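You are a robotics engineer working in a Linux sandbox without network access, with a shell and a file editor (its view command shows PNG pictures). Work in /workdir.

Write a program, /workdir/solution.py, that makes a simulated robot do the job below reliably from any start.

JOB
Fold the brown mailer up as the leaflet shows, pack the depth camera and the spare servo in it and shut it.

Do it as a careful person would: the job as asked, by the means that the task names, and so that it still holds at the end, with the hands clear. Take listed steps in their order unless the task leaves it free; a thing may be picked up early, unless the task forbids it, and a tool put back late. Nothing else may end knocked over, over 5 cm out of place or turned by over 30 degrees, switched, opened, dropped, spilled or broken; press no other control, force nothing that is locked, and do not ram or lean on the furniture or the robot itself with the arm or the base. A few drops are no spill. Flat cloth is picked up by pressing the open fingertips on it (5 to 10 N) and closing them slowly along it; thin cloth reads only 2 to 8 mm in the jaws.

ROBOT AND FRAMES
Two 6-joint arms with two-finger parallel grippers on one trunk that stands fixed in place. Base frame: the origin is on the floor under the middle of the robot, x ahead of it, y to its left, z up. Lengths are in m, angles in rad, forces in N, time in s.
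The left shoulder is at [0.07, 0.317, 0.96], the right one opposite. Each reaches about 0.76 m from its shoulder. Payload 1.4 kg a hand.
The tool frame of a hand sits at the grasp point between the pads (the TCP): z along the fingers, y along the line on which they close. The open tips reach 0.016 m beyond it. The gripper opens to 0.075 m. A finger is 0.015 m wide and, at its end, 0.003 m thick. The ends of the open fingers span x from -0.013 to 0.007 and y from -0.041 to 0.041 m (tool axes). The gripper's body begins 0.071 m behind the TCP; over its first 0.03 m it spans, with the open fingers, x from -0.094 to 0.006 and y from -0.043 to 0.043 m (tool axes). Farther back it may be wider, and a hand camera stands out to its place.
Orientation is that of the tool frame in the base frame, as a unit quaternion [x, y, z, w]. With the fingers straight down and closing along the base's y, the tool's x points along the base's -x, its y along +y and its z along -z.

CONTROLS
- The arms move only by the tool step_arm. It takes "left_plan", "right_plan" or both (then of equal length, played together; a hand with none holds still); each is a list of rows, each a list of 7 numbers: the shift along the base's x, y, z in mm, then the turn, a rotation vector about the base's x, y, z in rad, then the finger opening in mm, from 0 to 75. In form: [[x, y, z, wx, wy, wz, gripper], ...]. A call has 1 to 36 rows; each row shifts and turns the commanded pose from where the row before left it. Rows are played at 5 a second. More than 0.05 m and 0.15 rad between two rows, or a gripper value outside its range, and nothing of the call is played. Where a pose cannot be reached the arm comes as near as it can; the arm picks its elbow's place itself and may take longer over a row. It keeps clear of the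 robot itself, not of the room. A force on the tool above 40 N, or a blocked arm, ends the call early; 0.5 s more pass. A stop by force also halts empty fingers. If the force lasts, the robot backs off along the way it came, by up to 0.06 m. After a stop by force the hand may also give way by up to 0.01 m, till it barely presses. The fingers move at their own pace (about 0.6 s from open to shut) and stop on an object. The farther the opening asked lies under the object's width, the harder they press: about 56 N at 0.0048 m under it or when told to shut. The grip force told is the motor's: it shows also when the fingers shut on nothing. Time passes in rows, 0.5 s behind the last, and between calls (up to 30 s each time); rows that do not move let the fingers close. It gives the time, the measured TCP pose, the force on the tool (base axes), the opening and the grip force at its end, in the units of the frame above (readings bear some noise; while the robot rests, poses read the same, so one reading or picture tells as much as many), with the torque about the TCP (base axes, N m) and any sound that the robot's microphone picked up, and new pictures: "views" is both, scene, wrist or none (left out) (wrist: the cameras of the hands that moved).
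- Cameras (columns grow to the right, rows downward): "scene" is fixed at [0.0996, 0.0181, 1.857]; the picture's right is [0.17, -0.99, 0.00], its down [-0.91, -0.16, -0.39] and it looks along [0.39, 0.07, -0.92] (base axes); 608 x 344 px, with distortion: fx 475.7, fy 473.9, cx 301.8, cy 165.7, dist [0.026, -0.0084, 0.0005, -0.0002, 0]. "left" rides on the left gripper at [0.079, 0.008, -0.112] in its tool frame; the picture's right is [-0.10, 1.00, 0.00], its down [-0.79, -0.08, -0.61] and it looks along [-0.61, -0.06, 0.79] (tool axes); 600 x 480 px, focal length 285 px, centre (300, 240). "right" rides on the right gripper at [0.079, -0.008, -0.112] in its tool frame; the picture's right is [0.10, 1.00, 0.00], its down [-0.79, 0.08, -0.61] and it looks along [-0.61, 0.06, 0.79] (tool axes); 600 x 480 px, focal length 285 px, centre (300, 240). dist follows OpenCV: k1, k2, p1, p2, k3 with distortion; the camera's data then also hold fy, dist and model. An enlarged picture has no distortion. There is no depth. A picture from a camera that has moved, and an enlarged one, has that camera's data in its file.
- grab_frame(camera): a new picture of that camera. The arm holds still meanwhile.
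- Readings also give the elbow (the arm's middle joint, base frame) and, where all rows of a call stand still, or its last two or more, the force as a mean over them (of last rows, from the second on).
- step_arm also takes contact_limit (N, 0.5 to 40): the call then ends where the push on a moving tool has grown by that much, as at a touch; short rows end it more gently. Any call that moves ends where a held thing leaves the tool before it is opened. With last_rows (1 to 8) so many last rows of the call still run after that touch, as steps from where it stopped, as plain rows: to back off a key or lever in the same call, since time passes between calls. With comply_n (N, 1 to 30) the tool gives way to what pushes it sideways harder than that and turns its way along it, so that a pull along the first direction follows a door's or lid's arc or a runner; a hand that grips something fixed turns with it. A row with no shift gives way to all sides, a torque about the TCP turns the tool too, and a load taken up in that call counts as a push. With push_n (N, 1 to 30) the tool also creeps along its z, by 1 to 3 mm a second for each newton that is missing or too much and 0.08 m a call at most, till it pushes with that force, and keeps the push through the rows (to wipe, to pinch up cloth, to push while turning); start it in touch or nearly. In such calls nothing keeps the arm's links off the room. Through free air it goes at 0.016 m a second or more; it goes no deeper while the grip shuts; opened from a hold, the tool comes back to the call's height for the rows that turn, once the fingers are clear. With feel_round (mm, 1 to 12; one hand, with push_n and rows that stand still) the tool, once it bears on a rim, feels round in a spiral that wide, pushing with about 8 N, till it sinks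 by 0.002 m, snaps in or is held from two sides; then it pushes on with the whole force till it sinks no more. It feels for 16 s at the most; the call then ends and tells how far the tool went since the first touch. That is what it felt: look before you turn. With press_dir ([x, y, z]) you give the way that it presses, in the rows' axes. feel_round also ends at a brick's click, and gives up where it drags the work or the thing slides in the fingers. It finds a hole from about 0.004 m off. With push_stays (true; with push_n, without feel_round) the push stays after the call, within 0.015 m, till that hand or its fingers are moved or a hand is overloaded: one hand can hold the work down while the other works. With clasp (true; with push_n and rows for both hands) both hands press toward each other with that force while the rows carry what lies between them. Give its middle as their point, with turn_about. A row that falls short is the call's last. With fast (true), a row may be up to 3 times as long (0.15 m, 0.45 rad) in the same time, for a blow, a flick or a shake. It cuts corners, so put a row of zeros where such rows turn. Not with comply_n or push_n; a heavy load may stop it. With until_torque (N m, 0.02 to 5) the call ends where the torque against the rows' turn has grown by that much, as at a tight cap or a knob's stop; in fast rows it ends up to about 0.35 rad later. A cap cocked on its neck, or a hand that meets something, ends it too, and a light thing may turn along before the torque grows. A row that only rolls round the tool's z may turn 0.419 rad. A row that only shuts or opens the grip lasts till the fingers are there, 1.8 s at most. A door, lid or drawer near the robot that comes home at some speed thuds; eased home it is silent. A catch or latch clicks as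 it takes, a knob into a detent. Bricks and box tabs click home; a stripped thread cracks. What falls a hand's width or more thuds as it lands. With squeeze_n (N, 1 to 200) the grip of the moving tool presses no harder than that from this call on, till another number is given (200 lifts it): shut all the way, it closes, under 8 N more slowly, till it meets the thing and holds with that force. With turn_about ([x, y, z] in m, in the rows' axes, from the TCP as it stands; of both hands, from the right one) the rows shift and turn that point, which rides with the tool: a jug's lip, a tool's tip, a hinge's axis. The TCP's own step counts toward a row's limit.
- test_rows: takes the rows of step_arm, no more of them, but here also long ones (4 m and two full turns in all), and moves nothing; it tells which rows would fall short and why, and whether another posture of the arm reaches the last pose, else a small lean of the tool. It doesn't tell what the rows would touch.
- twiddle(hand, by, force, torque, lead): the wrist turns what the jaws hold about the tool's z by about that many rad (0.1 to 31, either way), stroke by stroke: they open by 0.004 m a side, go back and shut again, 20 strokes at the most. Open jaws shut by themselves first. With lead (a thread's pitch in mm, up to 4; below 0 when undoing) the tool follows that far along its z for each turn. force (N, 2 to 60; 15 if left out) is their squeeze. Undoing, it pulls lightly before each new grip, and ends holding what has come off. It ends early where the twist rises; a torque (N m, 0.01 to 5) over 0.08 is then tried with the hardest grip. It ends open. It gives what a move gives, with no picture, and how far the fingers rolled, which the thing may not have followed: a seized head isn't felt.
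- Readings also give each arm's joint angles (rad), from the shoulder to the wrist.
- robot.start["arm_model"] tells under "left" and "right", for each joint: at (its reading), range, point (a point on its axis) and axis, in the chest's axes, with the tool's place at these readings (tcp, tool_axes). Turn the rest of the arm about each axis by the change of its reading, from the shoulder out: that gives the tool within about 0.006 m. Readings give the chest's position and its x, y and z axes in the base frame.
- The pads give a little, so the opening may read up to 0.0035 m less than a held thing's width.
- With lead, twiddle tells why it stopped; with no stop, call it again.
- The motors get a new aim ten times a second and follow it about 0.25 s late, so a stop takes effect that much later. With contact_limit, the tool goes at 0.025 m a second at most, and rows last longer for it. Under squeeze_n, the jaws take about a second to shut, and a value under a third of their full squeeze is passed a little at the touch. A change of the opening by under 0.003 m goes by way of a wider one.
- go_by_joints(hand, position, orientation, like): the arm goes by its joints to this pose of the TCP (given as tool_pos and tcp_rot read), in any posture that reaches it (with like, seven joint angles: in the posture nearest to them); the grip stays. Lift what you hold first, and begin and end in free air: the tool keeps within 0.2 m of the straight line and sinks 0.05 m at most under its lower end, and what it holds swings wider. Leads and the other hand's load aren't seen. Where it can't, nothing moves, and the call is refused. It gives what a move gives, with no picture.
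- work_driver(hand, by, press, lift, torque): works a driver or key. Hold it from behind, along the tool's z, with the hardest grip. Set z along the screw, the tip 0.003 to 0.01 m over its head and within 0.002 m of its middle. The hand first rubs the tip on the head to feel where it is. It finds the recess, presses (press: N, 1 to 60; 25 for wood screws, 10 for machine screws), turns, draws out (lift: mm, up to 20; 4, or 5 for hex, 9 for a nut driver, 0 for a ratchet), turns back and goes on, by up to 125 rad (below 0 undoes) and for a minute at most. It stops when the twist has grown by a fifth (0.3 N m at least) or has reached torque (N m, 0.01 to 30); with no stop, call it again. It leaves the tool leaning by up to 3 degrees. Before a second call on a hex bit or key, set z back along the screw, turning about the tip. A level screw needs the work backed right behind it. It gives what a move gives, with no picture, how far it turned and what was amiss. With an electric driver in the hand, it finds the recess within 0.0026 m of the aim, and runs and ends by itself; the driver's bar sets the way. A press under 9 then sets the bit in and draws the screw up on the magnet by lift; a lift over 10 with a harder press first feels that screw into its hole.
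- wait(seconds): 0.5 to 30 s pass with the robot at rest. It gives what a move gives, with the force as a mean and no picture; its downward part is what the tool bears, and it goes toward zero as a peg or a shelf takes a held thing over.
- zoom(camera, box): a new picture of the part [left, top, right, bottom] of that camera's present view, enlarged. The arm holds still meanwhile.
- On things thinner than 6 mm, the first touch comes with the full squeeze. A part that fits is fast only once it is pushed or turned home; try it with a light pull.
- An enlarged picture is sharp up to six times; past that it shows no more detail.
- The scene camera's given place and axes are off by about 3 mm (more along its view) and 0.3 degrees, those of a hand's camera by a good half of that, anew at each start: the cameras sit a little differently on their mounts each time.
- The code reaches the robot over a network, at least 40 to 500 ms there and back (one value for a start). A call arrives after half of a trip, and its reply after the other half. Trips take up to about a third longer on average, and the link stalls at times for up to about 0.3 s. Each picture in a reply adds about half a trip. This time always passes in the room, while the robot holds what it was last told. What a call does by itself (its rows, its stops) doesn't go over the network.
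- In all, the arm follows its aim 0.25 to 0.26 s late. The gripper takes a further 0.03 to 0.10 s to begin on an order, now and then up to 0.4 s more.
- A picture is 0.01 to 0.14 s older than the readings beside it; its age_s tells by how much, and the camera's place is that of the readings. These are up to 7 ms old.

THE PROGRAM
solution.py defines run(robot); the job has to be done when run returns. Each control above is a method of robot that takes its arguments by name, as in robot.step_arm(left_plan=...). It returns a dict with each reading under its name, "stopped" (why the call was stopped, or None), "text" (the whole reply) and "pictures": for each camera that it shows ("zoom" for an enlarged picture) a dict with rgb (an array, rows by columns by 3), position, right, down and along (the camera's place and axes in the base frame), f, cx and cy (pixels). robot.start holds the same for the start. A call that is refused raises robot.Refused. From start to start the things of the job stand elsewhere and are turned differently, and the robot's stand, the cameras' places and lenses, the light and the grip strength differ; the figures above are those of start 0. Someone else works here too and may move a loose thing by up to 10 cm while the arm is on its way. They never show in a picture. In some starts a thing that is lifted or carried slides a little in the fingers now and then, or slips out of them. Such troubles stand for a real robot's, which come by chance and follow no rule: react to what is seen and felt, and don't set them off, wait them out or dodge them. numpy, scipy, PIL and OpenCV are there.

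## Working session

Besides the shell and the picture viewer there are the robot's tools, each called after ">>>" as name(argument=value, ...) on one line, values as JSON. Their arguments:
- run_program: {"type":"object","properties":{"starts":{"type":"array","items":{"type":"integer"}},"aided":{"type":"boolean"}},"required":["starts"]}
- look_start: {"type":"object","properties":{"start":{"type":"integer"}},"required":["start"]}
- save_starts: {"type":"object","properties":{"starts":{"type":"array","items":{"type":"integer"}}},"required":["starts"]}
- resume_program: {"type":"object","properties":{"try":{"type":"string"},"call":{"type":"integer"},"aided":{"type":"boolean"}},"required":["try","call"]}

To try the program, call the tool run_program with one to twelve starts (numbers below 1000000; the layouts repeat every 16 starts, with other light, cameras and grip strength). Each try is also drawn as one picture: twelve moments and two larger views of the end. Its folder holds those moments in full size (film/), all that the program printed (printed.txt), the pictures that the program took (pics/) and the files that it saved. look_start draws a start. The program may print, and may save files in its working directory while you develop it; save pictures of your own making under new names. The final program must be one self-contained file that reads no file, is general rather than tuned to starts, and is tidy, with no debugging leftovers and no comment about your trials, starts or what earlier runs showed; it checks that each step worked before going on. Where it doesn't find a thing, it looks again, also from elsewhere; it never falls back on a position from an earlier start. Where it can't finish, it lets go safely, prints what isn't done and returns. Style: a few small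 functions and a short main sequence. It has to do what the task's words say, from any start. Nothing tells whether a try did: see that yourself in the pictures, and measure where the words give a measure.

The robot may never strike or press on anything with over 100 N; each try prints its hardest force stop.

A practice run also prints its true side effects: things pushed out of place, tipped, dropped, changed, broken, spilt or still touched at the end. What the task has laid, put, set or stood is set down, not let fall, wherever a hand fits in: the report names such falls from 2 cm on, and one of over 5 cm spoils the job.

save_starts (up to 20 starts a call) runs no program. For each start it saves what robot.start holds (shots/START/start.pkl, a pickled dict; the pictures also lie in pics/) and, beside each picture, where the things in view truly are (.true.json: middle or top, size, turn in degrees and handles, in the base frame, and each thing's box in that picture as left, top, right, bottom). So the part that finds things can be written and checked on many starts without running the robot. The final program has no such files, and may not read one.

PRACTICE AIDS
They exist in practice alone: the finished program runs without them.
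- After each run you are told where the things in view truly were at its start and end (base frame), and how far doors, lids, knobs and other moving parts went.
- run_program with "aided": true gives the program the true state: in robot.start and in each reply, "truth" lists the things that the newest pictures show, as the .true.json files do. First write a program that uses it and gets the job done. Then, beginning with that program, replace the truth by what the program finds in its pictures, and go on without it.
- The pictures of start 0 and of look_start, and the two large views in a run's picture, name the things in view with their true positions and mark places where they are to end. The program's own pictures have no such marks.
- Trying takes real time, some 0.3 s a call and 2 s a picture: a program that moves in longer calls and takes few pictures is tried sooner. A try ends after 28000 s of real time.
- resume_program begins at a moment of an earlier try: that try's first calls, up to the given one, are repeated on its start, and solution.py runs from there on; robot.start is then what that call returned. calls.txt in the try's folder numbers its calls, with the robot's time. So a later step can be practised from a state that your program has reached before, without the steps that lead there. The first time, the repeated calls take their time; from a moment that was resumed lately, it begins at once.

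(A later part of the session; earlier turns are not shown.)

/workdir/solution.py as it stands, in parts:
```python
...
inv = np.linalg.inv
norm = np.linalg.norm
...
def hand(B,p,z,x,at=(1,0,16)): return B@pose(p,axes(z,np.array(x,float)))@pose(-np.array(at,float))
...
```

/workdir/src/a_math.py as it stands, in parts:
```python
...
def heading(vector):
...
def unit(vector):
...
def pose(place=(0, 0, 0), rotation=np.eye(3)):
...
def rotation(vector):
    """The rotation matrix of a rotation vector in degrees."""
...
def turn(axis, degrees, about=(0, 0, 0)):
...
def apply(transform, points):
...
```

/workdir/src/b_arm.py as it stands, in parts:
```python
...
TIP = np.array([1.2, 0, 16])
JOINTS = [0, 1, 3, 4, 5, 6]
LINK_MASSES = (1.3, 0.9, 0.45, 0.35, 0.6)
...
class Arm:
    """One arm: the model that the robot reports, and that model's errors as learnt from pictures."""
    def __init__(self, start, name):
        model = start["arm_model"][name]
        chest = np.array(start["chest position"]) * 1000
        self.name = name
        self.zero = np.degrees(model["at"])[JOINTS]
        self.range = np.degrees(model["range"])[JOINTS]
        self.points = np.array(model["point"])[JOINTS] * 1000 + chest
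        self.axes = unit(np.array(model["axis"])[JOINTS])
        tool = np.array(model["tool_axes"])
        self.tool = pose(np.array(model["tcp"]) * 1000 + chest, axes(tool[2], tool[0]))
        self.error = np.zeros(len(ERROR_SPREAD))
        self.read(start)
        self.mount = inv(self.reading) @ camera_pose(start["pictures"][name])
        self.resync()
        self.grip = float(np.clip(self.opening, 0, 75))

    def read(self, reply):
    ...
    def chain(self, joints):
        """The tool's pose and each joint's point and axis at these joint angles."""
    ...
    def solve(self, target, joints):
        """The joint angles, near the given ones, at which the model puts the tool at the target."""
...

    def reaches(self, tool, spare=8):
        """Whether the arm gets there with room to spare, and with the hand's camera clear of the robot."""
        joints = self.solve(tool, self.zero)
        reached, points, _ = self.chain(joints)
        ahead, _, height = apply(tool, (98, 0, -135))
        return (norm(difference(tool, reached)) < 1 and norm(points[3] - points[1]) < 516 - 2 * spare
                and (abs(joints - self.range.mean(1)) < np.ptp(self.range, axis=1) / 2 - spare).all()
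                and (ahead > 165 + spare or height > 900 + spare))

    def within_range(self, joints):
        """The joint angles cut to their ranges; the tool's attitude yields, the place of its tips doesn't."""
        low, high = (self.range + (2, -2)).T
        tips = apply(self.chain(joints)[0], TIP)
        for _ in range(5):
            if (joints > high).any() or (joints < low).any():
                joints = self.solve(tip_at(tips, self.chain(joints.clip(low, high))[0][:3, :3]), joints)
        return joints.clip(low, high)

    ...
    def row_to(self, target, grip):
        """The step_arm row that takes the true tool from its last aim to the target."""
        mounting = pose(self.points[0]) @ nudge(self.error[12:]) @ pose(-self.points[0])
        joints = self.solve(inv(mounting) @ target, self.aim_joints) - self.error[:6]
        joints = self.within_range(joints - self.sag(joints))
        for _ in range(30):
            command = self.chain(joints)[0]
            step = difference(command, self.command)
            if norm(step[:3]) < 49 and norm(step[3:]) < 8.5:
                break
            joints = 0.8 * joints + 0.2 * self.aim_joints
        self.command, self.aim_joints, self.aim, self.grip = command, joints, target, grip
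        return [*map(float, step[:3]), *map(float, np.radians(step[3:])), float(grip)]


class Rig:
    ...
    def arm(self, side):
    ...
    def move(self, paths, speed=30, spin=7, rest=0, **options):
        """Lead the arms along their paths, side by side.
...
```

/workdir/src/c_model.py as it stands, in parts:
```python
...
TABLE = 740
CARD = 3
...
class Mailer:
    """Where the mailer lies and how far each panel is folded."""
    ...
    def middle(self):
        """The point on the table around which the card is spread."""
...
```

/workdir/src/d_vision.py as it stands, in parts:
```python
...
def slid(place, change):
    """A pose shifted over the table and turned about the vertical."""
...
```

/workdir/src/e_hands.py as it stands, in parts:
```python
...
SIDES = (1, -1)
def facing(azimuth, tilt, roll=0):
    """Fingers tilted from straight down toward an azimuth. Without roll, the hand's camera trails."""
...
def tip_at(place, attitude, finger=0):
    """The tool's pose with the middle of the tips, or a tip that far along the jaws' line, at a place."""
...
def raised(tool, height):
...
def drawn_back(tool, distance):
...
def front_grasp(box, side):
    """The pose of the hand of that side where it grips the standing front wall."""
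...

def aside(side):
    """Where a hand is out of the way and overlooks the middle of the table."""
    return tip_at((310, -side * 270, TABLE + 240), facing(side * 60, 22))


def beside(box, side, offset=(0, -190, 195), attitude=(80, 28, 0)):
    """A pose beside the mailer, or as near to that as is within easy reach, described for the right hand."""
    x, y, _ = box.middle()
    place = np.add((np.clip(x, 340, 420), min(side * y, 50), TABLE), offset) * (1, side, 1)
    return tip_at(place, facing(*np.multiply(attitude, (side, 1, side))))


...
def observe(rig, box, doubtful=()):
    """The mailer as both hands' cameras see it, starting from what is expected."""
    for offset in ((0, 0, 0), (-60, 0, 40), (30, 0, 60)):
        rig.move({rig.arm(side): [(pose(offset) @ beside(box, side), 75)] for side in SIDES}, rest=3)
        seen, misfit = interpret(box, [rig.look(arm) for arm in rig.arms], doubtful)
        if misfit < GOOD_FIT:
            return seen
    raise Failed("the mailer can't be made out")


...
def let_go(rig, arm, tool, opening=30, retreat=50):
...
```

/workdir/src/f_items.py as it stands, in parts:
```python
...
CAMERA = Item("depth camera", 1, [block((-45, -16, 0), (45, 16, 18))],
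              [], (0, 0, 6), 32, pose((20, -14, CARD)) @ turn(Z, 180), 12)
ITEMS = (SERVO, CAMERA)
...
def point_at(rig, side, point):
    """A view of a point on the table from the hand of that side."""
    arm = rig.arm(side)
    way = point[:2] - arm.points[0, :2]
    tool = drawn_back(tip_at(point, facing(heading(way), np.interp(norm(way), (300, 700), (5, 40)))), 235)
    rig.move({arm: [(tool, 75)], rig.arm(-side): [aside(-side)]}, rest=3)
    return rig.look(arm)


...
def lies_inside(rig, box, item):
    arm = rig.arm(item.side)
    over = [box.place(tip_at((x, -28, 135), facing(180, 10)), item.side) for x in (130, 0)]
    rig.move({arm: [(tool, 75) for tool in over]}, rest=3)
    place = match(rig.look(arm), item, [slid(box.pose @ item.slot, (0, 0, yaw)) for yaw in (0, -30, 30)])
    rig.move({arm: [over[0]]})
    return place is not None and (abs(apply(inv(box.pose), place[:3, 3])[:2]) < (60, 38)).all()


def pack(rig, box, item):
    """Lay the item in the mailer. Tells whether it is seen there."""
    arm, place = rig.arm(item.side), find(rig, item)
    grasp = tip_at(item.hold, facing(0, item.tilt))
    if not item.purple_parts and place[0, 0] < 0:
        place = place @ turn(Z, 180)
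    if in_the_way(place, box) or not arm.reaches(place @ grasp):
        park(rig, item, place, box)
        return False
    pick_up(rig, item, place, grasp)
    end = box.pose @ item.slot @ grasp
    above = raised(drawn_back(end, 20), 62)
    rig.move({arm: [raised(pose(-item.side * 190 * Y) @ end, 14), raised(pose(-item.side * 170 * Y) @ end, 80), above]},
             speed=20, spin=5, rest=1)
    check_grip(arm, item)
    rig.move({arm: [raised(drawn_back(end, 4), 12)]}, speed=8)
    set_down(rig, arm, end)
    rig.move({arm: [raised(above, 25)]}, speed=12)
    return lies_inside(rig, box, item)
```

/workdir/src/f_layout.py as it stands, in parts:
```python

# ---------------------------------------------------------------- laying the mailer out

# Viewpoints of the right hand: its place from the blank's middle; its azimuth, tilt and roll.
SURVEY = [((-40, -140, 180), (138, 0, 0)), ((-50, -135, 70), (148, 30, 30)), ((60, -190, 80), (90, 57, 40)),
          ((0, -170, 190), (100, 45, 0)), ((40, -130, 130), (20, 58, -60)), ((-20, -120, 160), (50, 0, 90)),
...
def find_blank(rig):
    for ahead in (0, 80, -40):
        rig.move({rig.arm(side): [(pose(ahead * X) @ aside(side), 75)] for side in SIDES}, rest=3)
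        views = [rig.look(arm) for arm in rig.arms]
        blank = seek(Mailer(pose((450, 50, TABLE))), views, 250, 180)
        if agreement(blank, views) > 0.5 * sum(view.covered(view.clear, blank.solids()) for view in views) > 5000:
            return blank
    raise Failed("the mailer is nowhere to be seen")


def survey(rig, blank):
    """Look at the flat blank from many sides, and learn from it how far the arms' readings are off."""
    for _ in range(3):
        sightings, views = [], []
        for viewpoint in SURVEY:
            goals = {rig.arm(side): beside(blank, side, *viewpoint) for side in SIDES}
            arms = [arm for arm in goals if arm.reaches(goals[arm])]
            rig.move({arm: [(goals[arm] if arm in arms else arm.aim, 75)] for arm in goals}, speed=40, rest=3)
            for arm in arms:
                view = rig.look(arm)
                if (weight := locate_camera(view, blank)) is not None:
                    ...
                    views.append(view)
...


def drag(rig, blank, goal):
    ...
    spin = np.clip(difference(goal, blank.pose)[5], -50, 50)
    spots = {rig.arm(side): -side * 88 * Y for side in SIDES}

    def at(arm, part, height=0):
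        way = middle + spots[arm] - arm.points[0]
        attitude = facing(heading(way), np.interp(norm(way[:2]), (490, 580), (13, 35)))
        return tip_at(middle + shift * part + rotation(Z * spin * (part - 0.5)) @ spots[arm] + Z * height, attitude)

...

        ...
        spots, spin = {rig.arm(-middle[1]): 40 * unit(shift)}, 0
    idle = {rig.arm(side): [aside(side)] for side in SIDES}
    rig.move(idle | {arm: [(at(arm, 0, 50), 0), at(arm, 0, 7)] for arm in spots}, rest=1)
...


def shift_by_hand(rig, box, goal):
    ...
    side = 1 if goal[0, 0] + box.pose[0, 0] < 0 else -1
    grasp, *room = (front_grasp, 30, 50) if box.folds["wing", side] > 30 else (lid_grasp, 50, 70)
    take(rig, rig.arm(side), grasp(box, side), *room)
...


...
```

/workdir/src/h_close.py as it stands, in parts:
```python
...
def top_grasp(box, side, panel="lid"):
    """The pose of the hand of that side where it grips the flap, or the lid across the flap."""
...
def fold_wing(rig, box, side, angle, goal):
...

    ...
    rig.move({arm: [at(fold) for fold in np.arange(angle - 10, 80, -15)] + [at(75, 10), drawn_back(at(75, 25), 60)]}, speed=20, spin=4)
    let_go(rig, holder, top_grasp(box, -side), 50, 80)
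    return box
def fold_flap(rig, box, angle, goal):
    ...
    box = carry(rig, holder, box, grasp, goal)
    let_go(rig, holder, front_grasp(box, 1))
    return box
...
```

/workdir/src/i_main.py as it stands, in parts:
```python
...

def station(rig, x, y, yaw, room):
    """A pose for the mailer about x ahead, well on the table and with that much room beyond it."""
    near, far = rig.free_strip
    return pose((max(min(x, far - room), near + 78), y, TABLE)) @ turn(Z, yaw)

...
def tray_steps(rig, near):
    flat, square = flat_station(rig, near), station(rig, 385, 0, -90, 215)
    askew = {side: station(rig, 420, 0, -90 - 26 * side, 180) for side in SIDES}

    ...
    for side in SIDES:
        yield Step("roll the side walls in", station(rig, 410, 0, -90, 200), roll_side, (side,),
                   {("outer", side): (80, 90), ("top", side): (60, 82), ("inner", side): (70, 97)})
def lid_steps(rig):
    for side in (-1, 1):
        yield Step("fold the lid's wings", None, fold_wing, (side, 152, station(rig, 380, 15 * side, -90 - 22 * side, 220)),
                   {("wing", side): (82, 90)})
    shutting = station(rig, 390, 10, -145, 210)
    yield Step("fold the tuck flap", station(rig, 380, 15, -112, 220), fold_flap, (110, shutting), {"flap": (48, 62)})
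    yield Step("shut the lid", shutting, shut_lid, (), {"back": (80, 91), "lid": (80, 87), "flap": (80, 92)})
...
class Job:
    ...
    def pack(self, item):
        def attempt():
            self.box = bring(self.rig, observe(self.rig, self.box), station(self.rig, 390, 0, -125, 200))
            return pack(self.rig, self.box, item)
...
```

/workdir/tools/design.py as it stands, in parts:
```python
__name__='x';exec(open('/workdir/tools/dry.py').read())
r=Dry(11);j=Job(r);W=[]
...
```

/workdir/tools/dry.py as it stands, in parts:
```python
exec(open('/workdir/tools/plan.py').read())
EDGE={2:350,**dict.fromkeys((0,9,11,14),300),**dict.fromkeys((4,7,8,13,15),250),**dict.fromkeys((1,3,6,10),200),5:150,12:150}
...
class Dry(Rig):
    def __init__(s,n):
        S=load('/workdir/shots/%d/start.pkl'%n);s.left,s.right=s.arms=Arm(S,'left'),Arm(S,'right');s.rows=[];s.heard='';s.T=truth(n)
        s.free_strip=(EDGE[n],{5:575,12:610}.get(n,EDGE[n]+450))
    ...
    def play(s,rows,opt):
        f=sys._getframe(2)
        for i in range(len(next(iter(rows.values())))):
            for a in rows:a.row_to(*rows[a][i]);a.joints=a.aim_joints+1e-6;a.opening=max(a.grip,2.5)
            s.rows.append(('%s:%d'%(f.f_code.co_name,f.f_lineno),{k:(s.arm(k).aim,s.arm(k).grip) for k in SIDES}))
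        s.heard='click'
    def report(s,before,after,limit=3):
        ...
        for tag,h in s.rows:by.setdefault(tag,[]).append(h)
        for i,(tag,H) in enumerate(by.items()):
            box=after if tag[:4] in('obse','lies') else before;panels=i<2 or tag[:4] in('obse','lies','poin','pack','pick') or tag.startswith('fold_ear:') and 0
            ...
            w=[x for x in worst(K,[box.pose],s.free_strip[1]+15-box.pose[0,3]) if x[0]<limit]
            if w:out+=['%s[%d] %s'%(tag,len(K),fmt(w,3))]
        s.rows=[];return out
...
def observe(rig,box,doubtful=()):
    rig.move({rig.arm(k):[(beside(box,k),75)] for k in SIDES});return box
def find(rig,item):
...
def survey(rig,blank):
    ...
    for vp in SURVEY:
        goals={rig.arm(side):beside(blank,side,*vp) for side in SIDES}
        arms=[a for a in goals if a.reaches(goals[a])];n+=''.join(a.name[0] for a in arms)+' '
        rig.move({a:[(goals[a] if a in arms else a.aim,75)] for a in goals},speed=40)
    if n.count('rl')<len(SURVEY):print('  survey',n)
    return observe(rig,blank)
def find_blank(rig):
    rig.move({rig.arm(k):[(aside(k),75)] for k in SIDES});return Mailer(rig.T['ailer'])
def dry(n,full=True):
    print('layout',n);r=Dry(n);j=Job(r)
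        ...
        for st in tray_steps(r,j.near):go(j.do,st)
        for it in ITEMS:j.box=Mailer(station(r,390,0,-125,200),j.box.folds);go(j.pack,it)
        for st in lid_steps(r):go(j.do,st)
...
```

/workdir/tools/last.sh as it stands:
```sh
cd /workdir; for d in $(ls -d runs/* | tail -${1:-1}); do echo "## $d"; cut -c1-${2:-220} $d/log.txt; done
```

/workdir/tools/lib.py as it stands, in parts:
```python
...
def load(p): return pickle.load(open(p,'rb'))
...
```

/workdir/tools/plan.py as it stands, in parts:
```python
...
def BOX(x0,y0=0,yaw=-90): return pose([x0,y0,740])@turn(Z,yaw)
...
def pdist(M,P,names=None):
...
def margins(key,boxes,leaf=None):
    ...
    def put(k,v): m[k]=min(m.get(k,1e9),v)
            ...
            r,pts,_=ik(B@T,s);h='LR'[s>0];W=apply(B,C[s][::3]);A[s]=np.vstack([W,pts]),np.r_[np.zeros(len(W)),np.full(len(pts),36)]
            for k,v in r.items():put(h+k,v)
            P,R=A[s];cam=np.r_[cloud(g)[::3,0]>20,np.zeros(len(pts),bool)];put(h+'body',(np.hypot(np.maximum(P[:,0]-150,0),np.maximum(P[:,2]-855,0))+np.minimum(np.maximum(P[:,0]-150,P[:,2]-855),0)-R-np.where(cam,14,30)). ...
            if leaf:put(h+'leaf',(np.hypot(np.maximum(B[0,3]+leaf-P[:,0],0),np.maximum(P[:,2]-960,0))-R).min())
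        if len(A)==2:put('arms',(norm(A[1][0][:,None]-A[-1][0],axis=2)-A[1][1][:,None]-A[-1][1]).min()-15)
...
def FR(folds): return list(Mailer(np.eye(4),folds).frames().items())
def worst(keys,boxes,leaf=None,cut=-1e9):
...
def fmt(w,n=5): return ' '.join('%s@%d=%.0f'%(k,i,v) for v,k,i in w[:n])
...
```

```bash
cd /workdir && cat > tools/ed.py <<'E'
def ed(name,*pairs):
    import glob
    f=glob.glob('/workdir/src/%s*.py'%name)[0] if '/' not in name else '/workdir/'+name;s=open(f).read()
    for a,b in zip(pairs[::2],pairs[1::2]):
        if isinstance(a,tuple):
            i=s.index(a[0]);j=s.index(a[1],i+1) if a[1] else len(s);s=s[:i]+b+s[j:]
        else:
            assert a in s,(name,a);s=s.replace(a,b)
    open(f,'w').write(s)
E
python3 - <<'E'
exec(open('tools/ed.py').read())
ed('e_hands',('def beside(','# ------'),'''def beside(arm, box, offset=(0, -190, 195), azimuth=80, tilt=28, roll=0):
    """A pose beside the mailer, or as near to that as is within easy reach, described for the right hand."""
    mirror, foot = (1, arm.side, 1), np.r_[arm.points[0, :2], TABLE]
    way = (box.middle() - foot) * mirror
    swing = heading(way) - 43
    way = unit(way) * np.clip(norm(way), 400, 490) + rotation(Z * swing) @ offset
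    return tip_at(foot + way * mirror, facing(arm.side * (azimuth + swing), tilt, arm.side * roll))


''',"{rig.arm(side): [(pose(offset) @ beside(box, side), 75)] for side in SIDES}","{arm: [(pose(offset) @ beside(arm, box), 75)] for arm in rig.arms}",
"def aside(side):","def aside(arm):","(310, -side * 270, TABLE + 240), facing(side * 60, 22)","(310, -arm.side * 270, TABLE + 240), facing(arm.side * 60, 22)")
ed('b_arm',"self.name = name\n",'self.name, self.side = name, 1 if name == "right" else -1\n')
ed('f_layout',('SURVEY = ','\n\ndef find_blank'),'''SURVEY = [((-40, -140, 180), 138, 0, 0), ((-50, -135, 70), 148, 30, 30), ((60, -190, 80), 90, 57, 40),
          ((0, -170, 190), 100, 45, 0), ((40, -130, 130), 20, 58, -60), ((-20, -120, 160), 50, 0, 90),
          ((-10, -90, 75), 50, 50, 90)]
''',"{rig.arm(side): beside(blank, side, *viewpoint) for side in SIDES}","{arm: beside(arm, blank, *viewpoint) for arm in rig.arms}",
"{rig.arm(side): [(pose(ahead * X) @ aside(side), 75)] for side in SIDES}","{arm: [(pose(ahead * X) @ aside(arm), 75)] for arm in rig.arms}",
"{rig.arm(side): -side * 88 * Y for side in SIDES}","{arm: -arm.side * 88 * Y for arm in rig.arms}",
"{rig.arm(side): [aside(side)] for side in SIDES}","{arm: [aside(arm)] for arm in rig.arms}",
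"facing(heading(way), np.interp(norm(way[:2])","facing(heading(way) + 10 * arm.side, np.interp(norm(way[:2])",
"(front_grasp, 30, 50)","(front_grasp, 30, 190)")
ed('f_items',"[aside(-side)]","[aside(rig.arm(-side))]",
"pose((20, -14, CARD)) @ turn(Z, 180), 12","pose((20, -14, CARD + 2)) @ turn(X, 7) @ turn(Z, 180), 12",
"""    rig.move({arm: [raised(pose(-item.side * 190 * Y) @ end, 14), raised(pose(-item.side * 170 * Y) @ end, 80), above]},
             speed=20, spin=5, rest=1)""","""    outside = pose(box.pose[:3, :3] @ (item.side * 160, -15, 0)) @ drawn_back(end, 20)
    rig.move({arm: [outside, raised(outside, 62), above]}, speed=20, spin=5, rest=1)""",
"[slid(box.pose @ item.slot, (0, 0, yaw)) for yaw in (0, -30, 30)]","[box.pose @ pose(item.slot[:3, 3]) @ turn(Z, yaw) for yaw in (0, 45, 90, 135)]")
ed('h_close',"    let_go(rig, holder, front_grasp(box, 1))","    let_go(rig, holder, front_grasp(box, 1), retreat=190)")
ed('i_main',"def station(rig, x, y, yaw, room):","def station(rig, x, y, yaw, beyond, before=78):",'well on the table and with that much room beyond it.','with that much free table beyond and before it.',"far - room), near + 78)","far - beyond), near + before)",
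"26 * side, 180)","26 * side, 165)","410, 0, -90, 200","410, 0, -90, 185","22 * side, 220)","22 * side, 200, 35)","-112, 220)","-112, 200, 52)","station(self.rig, 390, 0, -125, 200)","station(self.rig, 410, 0, -95, 185)")
ed('tools/dry.py',"{rig.arm(k):[(beside(box,k),75)] for k in SIDES}","{a:[(beside(a,box),75)] for a in rig.arms}","{rig.arm(side):beside(blank,side,*vp) for side in SIDES}","{a:beside(a,blank,*vp) for a in rig.arms}","count('rl')","count('lr')","{rig.arm(k):[(aside(k),75)] for k in SIDES}","{a:[(aside(a),75)] for a in rig.arms}","j.box=Mailer(station(r,390,0,-125,200),j.box.folds);","",
"s.rows.append(('%s:%d'%(f.f_code.co_name,f.f_lineno),{k:(s.arm(k).aim,s.arm(k).grip) for k in SIDES}))","s.rows.append((('%s:%d'%(f.f_code.co_name,f.f_lineno),s.n,B),{k:(s.arm(k).aim,s.arm(k).grip) for k in SIDES}))",
"        f=sys._getframe(2)\n","        g=f=sys._getframe(2);s.n+=1\n        while g and not isinstance(B:=g.f_locals.get('box',g.f_locals.get('blank')),Mailer):g=g.f_back\n","s.rows=[];s.heard=''","s.rows=[];s.n=0;s.heard=''",
("        for i,(tag,H)","            F=FR"),"""        last=''
        for (tag,_,box),H in by.items():
            box=box or before;panels=last[:4]=='obse' or tag[:4] in('obse','lies','poin','pack','pick');last=tag
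""","if w:out+=['%s[%d] %s'%(tag,len(K),fmt(w,3))]","if w and fmt(w,1)[-2:] not in ''.join(out[-1:]):out+=['%s[%d] %s'%(tag,len(K),fmt(w,3))]","limit=3","limit=0.5")
ed('tools/plan.py',"            for k,v in r.items():put(h+k,v)\n","            for k,v in r.items():put(h+k,v)\n            for n,d in pdist(F,apply(inv(B),pts)).items():put(h+'wrist',d.min()-40)\n")
E
(python3 tools/dry.py 0 1 3 4 6 7 8 9 5f > /tmp/d1.txt 2>&1 &  python3 tools/dry.py 10 11 12 13 14 15 2f > /tmp/d2.txt 2>&1; wait); cut -c1-130 /tmp/d1.txt /tmp/d2.txt
```

```text
layout 0
layout 1
layout 3
layout 4
layout 6
layout 7
layout 8
layout 9
layout 5
   e mailer out drag:66[10] arms@6=0
   e front wall fold_front:72[4] arms@1=-0
   old the ears fold_ear:89[19] Lbody@10=-7
   old the ears fold_ear:89[19] Rbody@11=-4
    lid's wings carry:116[16] Rj4@0=-13 Rreach@0=-8
    lid's wings let_go:103[4] Rreach@0=-25 Rj4@0=-25
    lid's wings observe:31[10] Rj4@9=-22 Rreach@9=-14
    lid's wings carry:116[16] Lj4@0=-13 Lreach@0=-8
    lid's wings let_go:103[4] Lreach@0=-25 Lj4@0=-25
    lid's wings observe:31[10] Lj4@9=-22 Lreach@9=-14
   he tuck flap carry:116[16] Rbody@0=-8
layout 10
layout 11
   e mailer out find_blank:46[10] Rbase@4=-1
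layout 12
   e mailer out drag:66[20] arms@9=-3
layout 13
layout 14
layout 15
layout 2
   e mailer out find_blank:46[10] Lbase@4=-1
   e front wall fold_front:68[20] Rreach@0=-1
   e side walls take:95[9] Lreach@4=-3
    lid's wings take:95[10] Rreach@5=-3
    lid's wings carry:116[16] Rj4@0=-13 Rreach@0=-13
    lid's wings let_go:103[4] Rreach@0=-30 Rj4@0=-25
    lid's wings observe:31[10] Rj4@9=-22 Rreach@9=-18
    lid's wings carry:116[16] Lj4@0=-13 Lreach@0=-13
    lid's wings let_go:103[4] Lreach@0=-30 Lj4@0=-25
    lid's wings observe:31[10] Lj4@9=-22 Lreach@9=-18
```

```bash
cd /workdir && cat > tools/d5.py <<'E'
__name__='x';exec(open('/workdir/tools/dry.py').read())
F={'back':82,'front':87,'flap':10,**{(n,s):v for s in SIDES for n,v in(('outer',90),('top',82),('inner',97),('back ear',90),('front ear',90))}}
for x,y,w in((365,15,22),(365,45,22),(365,70,22),(385,45,22),(385,70,22),(375,45,30),(375,60,15)):
    r=Dry(11);M=Mailer(BOX(x,y,-90-w),F);observe(r,M);r.rows=[];fold_wing(r,M,1,152,M.pose)
    for part in('fold','let_'):
        K=[([],{k:(inv(M.pose)@T,g,{'x':0}) for k,(T,g) in h.items()}) for t,h in r.rows if t[0][:4]==part][::-2]
        print((x,y,w) if part=='fold' else '    ',fmt(worst(K,[M.pose],590-375),5))
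E
python3 tools/d5.py
```

```text
(365, 15, 22) Lreach@0=6 Lj4@0=6 Rj4@36=16 Rbase@0=16 Rj5@32=26
     Lj4@0=-23 Lreach@0=-11 Rbase@0=16 Lj6@0=20 Lleaf@0=26
(365, 45, 22) Lj4@0=5 Lreach@0=9 Rj4@36=22 Lj6@0=26 Rj5@35=26
     Lj4@0=-27 Lreach@0=-9 Lj6@0=15 Lleaf@0=26 Lj5@2=28
(365, 70, 22) Lj4@0=3 Lreach@0=11 Lj6@0=21 Rj5@36=26 Rj4@36=26
     Lj4@0=-30 Lreach@0=-9 Lj6@0=11 Lleaf@0=26 Lj5@2=29
(385, 45, 22) Lj4@0=-4 Lreach@0=-0 Rj4@36=18 Lj6@0=24 Rj5@35=26
     Lj4@0=-27 Lreach@0=-19 Lj6@0=14 Lleaf@0=26 Lj5@2=28
(385, 70, 22) Lj4@0=-5 Lreach@0=2 Lj6@0=20 Rj4@36=23 Rj5@36=26
     Lj4@0=-29 Lreach@0=-18 Lj6@0=10 Lleaf@0=26 Lj5@2=29
(375, 45, 30) Lj4@0=-20 Lreach@0=-8 Lj6@0=16 Lleaf@0=24 Rj5@36=26
     Lj4@0=-31 Lreach@0=-28 Lleaf@0=0 Lj6@0=7 Lj5@2=30
(375, 60, 15) Rj4@36=7 Lj4@0=13 Rreach@36=16 Lreach@0=17 Rleaf@34=22
     Lj4@0=-14 Lreach@0=-1 Lj6@0=20 Lj5@2=28 Lleaf@3=42
```

```bash
cd /workdir && python3 - <<'E'
exec(open('tools/ed.py').read())
ed('b_arm',('    def reaches(','    def within_range'),'''    def stretch(self, tool):
        """How far from the shoulder the forearm has to end for the tool to be there."""
        wrist = apply(tool @ inv(self.tool), self.points[4]) - (*self.points[0, :2], self.points[1, 2])
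        outward = unit(wrist * (1, 1, 0))
        link = unit(outward * (outward @ tool[:3, 2]) + Z * tool[2, 2]) * norm(self.points[4] - self.points[3])
        return norm(wrist - link - outward * norm(self.points[1, :2] - self.points[0, :2]))

    def reaches(self, tool, spare=8):
        """Whether the arm gets there with room to spare, and with the hand's camera clear of the robot."""
        joints = self.solve(tool, self.zero)
        ahead, _, height = apply(tool, (98, 0, -135)) - spare
        return (self.stretch(tool) < FULL_STRETCH - spare and (ahead > 165 or height > 900)
                and (abs(joints - self.range.mean(1)) < np.ptp(self.range, axis=1) / 2 - spare).all())

    def within_reach(self, tool):
        """The pose, leant about its tips as far as it takes for the arm to reach it."""
        tips = apply(tool, TIP)
        for _ in range(30):
            if self.stretch(tool) < FULL_STRETCH:
                break
            tool = turn(np.cross(tips - self.points[0], Z), 1, tips) @ tool
        return tool

''',"self.solve(inv(mounting) @ target, self.aim_joints)","self.solve(self.within_reach(inv(mounting) @ target), self.aim_joints)","JOINTS = [","FULL_STRETCH = 508\nJOINTS = [")
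ed('i_main',"380, 15 * side, -90 - 22 * side, 200, 35","372, 40 * side, -90 - 18 * side, 200, 35")
ed('h_close',"let_go(rig, holder, top_grasp(box, -side), 50, 80)","let_go(rig, holder, top_grasp(box, -side), 50, 68)")
ed('f_layout',"10 * arm.side","5 * arm.side","* 88 * Y","* 92 * Y")
E
python3 - <<'E'
exec(open('/workdir/tools/lib.py').read())
a=Arm(load('/workdir/shots/11/start.pkl'),'right')
for d in([0]*6,[10,20,-30,-20,30,40],[-30,30,-50,-40,-40,-90]):
    T,p,_=a.chain(a.zero+d);print(a.stretch(T),norm(p[3]-p[1]))
E
python3 tools/build.py 3
```

```text
445.7982262138076 409.6809734415304
508.58178335430495 476.98564053296377
490.15434826932676 504.0050036049026
```

>>> run_program(starts=[6,2], aided=true)

```text
start 6: the program ran to its end; ended at 270 s after 120 calls; force stops 0; side effects: none; picture: runs/052_start6/film.png
truly, at the start (base frame, m): brown mailer middle [0.426, -0.114, 0.741], turned -18.0 degrees; depth camera middle [0.387, -0.394, 0.749], turned -171.0 degrees; brown mailer inside top [0.427, -0.11, 0.743], turned -18.0 degrees; spare servo middle [0.333, 0.08, 0.75], turned 61.0 degrees; brown mailer left front ear middle [0.303, -0.159, 0.741], turned to -0.0 degrees (shut 90.0, open 0.0); brown mailer front wall middle [0.401, -0.192, 0.741], turned to 0.0 degrees (shut 90.0, open 0.0); brown mailer left outer wall middle [0.317, -0.079, 0.741], turned to -0.0 degrees (shut 90.0, open 0.0); brown mailer left wall top middle [0.285, -0.068, 0.741], turned to -0.0 degrees (shut 90.0, open 0.0); brown mailer right front ear middle [0.498, -0.222, 0.741], turned to -0.0 degrees (shut 90.0, open 0.0); brown mailer left inner wall middle [0.254, -0.058, 0.741], turned to -0.0 degrees (shut 90.0, open 0.0); brown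 mailer left back ear middle [0.353, -0.006, 0.741], turned to 0.0 degrees (shut 90.0, open 0.0); brown mailer right outer wall middle [0.534, -0.149, 0.741], turned to -0.0 degrees (shut 90.0, open 0.0); brown mailer back wall middle [0.451, -0.036, 0.741], turned to -0.0 degrees (shut 90.0, open 0.0); brown mailer right wall top middle [0.566, -0.16, 0.741], turned to -0.0 degrees (shut 90.0, open 0.0); brown mailer right back ear middle [0.548, -0.069, 0.741], turned to 0.0 degrees (shut 90.0, open 0.0); brown mailer right inner wall middle [0.598, -0.17, 0.741], turned to -0.0 degrees (shut 90.0, open 0.0)
truly, at the end (base frame, m): brown mailer middle [0.395, -0.086, 0.742], turned -5.0 degrees; depth camera middle [0.387, -0.394, 0.749], turned -171.0 degrees; brown mailer inside top [0.396, -0.082, 0.743], turned -5.0 degrees; spare servo middle [0.379, 0.419, 0.75], turned -148.0 degrees; brown mailer tuck flap middle [0.415, 0.151, 0.749], turned to 16.9 degrees (shut 90.0, open 0.0); brown mailer front wall middle [0.389, -0.166, 0.749], turned to 15.0 degrees (shut 90.0, open 0.0); brown mailer lid middle [0.409, 0.076, 0.742], turned to -0.0 degrees (shut 90.0, open 0.0); brown mailer left front ear middle [0.287, -0.157, 0.749], turned to 0.1 degrees (shut 90.0, open 0.0); brown mailer left lid wing middle [0.315, 0.084, 0.742], turned to 0.2 degrees (shut 90.0, open 0.0); brown mailer right front ear middle [0.491, -0.173, 0.749], turned to 0.3 degrees (shut 90.0, open 0.0); brown mailer right lid wing middle [0.503, 0.069, 0.742], turned to 0.3 degrees (shut 90.0, open 0.0); brown mailer back wall middle [0.402, -0.004, 0.742], turned to -0.1 degrees (shut 90.0, open 0.0); brown mailer left back ear middle [0.3, 0.003, 0.742], turned to 0.2 degrees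 (shut 90.0, open 0.0); brown mailer left outer wall middle [0.282, -0.076, 0.742], turned to 0.0 degrees (shut 90.0, open 0.0); brown mailer right back ear middle [0.504, -0.014, 0.742], turned to 0.4 degrees (shut 90.0, open 0.0); brown mailer right outer wall middle [0.509, -0.095, 0.742], turned to 0.0 degrees (shut 90.0, open 0.0)
truly, parts that move: brown mailer left front ear turns from 90 (shut) to 0 (open) degrees: -0 at the start, -0 to 0.1 on the way, 0.1 at the end; brown mailer front wall turns from 90 (shut) to 0 (open) degrees: 0 at the start, 0 to 29.8 on the way, 15 at the end; brown mailer left outer wall turns from 90 (shut) to 0 (open) degrees: -0 at the start, -0 to 0.1 on the way, 0 at the end; brown mailer left wall top turns from 90 (shut) to 0 (open) degrees: -0 at the start, -0 to -0 on the way, -0 at the end; brown mailer right front ear turns from 90 (shut) to 0 (open) degrees: -0 at the start, -0 to 0.3 on the way, 0.3 at the end; brown mailer left inner wall turns from 90 (shut) to 0 (open) degrees: -0 at the start, -0 to -0 on the way, -0 at the end; brown mailer left back ear turns from 90 (shut) to 0 (open) degrees: 0 at the start, 0 to 0.2 on the way, 0.2 at the end; brown mailer right outer wall turns from 90 (shut) to 0 (open) degrees: -0 at the start, -0 to 0.2 on the way, 0 at the end

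start 2: the program ran to its end; ended at 98 s after 65 calls; force stops 0; side effects: none; picture: runs/052_start2/film.png
truly, at the start (base frame, m): brown mailer middle [0.5, 0.041, 0.741], turned -155.0 degrees; depth camera middle [0.718, -0.337, 0.749], turned -6.0 degrees; brown mailer inside top [0.502, 0.038, 0.743], turned -155.0 degrees; spare servo middle [0.423, 0.268, 0.75], turned 74.0 degrees; brown mailer right front ear middle [0.373, 0.071, 0.741], turned to -0.0 degrees (shut 90.0, open 0.0); brown mailer right inner wall middle [0.337, -0.036, 0.741], turned to -0.0 degrees (shut 90.0, open 0.0); brown mailer right wall top middle [0.366, -0.022, 0.741], turned to -0.0 degrees (shut 90.0, open 0.0); brown mailer right outer wall middle [0.397, -0.007, 0.741], turned to -0.0 degrees (shut 90.0, open 0.0); brown mailer front wall middle [0.466, 0.115, 0.741], turned to 0.0 degrees (shut 90.0, open 0.0); brown mailer right back ear middle [0.442, -0.075, 0.741], turned to 0.0 degrees (shut 90.0, open 0.0); brown mailer back wall middle [0.535, -0.033, 0.741], turned to -0.0 degrees (shut 90.0, open 0.0); brown mailer left front ear middle [0.559, 0.158, 0.741], turned to -0.0 degrees (shut 90.0, open 0.0); brown mailer right lid wing middle [0.484, -0.146, 0.741], turned to 0.0 degrees (shut 90.0, open 0.0); brown mailer left outer wall middle [0.603, 0.09, 0.741], turned to -0.0 degrees (shut 90.0, open 0.0)
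truly, at the end (base frame, m): brown mailer middle [0.5, 0.041, 0.741], turned -155.0 degrees; depth camera middle [0.718, -0.337, 0.749], turned -6.0 degrees; brown mailer inside top [0.502, 0.038, 0.743], turned -155.0 degrees; spare servo middle [0.423, 0.268, 0.75], turned 74.0 degrees; brown mailer right lid wing middle [0.484, -0.146, 0.741], turned to 0.0 degrees (shut 90.0, open 0.0); brown mailer right inner wall middle [0.337, -0.036, 0.741], turned to -0.0 degrees (shut 90.0, open 0.0); brown mailer right back ear middle [0.442, -0.075, 0.741], turned to 0.0 degrees (shut 90.0, open 0.0); brown mailer right wall top middle [0.366, -0.022, 0.741], turned to -0.0 degrees (shut 90.0, open 0.0); brown mailer right outer wall middle [0.397, -0.007, 0.741], turned to -0.0 degrees (shut 90.0, open 0.0); brown mailer front wall middle [0.466, 0.115, 0.741], turned to 0.0 degrees (shut 90.0, open 0.0); brown mailer left front ear middle [0.559, 0.158, 0.741], turned to -0.0 degrees (shut 90.0, open 0.0); brown mailer tuck flap middle [0.602, -0.175, 0.741], turned to -0.0 degrees (shut 90.0, open 0.0); brown mailer lid middle [0.569, -0.106, 0.741], turned to -0.0 degrees (shut 90.0, open 0.0); brown mailer right front ear middle [0.373, 0.071, 0.741], turned to -0.0 degrees (shut 90.0, open 0.0); brown mailer back wall middle [0.535, -0.033, 0.741], turned to -0.0 degrees (shut 90.0, open 0.0)
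truly, parts that move: brown mailer right front ear turns from 90 (shut) to 0 (open) degrees: -0 at the start, -0 to -0 on the way, -0 at the end; brown mailer right inner wall turns from 90 (shut) to 0 (open) degrees: -0 at the start, -0 to -0 on the way, -0 at the end; brown mailer right wall top turns from 90 (shut) to 0 (open) degrees: -0 at the start, -0 to -0 on the way, -0 at the end; brown mailer right outer wall turns from 90 (shut) to 0 (open) degrees: -0 at the start, -0 to -0 on the way, -0 at the end; brown mailer front wall turns from 90 (shut) to 0 (open) degrees: 0 at the start, 0 to 0 on the way, 0 at the end; brown mailer right back ear turns from 90 (shut) to 0 (open) degrees: 0 at the start, 0 to 0 on the way, 0 at the end; brown mailer back wall turns from 90 (shut) to 0 (open) degrees: -0 at the start, -0 to -0 on the way, -0 at the end; brown mailer left front ear turns from 90 (shut) to 0 (open) degrees: -0 at the start, -0 to -0 on the way, -0 at the end
Not done: could not make room for folding (the servo is out of reach); the later steps are left undone.
```

```bash
cd /workdir && sh tools/last.sh 2 160
```

```text
## runs/052_start2
24  learn e(9 3 1) 13 med 1.5 max 3.2
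  strip 360 795
27  see (507 45 -154) e(7 4 1) mf0.02
29   servo (433 271 163)e(10 3 -1)
31 FAILED the servo is out of reach
35   servo (434 270 167)e(11 2 3)
37 FAILED the servo is out of reach
41   servo (432 270 163)e(9 2 -1)
43 FAILED the servo is out of reach
47   servo (433 269 163)e(10 1 -1)
49 FAILED the servo is out of reach
53   servo (433 270 163)e(10 2 -1)
55 FAILED the servo is out of reach
59   servo (434 270 168)e(11 2 4)
61 FAILED the servo is out of reach
63 FAILED the servo is out of reach
end t=98
## runs/052_start6
24  learn e(1 3 0) 14 med 1.6 max 2.9
  strip 205 670
27  see (426 -110 -18) e(0 4 0) mf0.02
31   servo (337 82 155)e(4 2 4)
35   servo (338 80 162)e(5 -0 11)
45   servo (379 421 -59)e(-0 2 -1)
47   depth camera (388 -391 9)e(1 3 -0)
50  see (426 -110 -17) e(0 4 1) mf0.05
57  see (402 -86 -7) e(2 3 0) mf0.01
64  see (397 -83 -4) e(2 3 1) mf0.01
85  learn e(1 3 0) 14 med 1.8 max 2.7
  strip 200 670
88  see (396 -84 -4) e(1 2 1) mf0.01
91  see (396 -83 -4) e(1 3 1) mf0.01
92 == 1 lay the mailer out t=200
105  see (397 -82 -4) e(2 2 1) mf0.01 F=15/15
106 == 2 lift the front wall t=235
119  see (397 -83 -4) e(2 3 1) mf0.01 flap=18/17
120 == 3 lift the tuck flap t=270
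end t=270
```

```bash
cd /workdir && python3 - <<'E'
exec(open('tools/ed.py').read())
ed('b_arm',('        wrist = apply(tool @','\n    def reaches'),'''        wrist = apply(tool, WRIST) - (*self.points[0, :2], self.points[1, 2])
        outward = unit(wrist * (1, 1, 0))
        link = WRIST_LINK * unit(outward * (outward @ tool[:3, 2]) + Z * tool[2, 2])
        return norm(wrist - link - outward * norm(self.points[1, :2] - self.points[0, :2]))
''',"FULL_STRETCH = 508\n","WRIST = np.array([-44, 0, -166])\nWRIST_LINK = 74\nFULL_STRETCH = 508\n")
E
python3 - <<'E'
exec(open('/workdir/tools/lib.py').read())
a=Arm(load('/workdir/shots/11/start.pkl'),'right')
for d in([0]*6,[10,20,-30,-20,30,40],[-30,30,-50,-40,-40,-90]):
    T,p,_=a.chain(a.zero+d);print(a.stretch(T),norm(p[3]-p[1]))
E
python3 tools/build.py 99
```

```text
409.46911277434134 409.6809734415304
476.91057579488216 476.98564053296377
504.1288748598748 504.0050036049026
```

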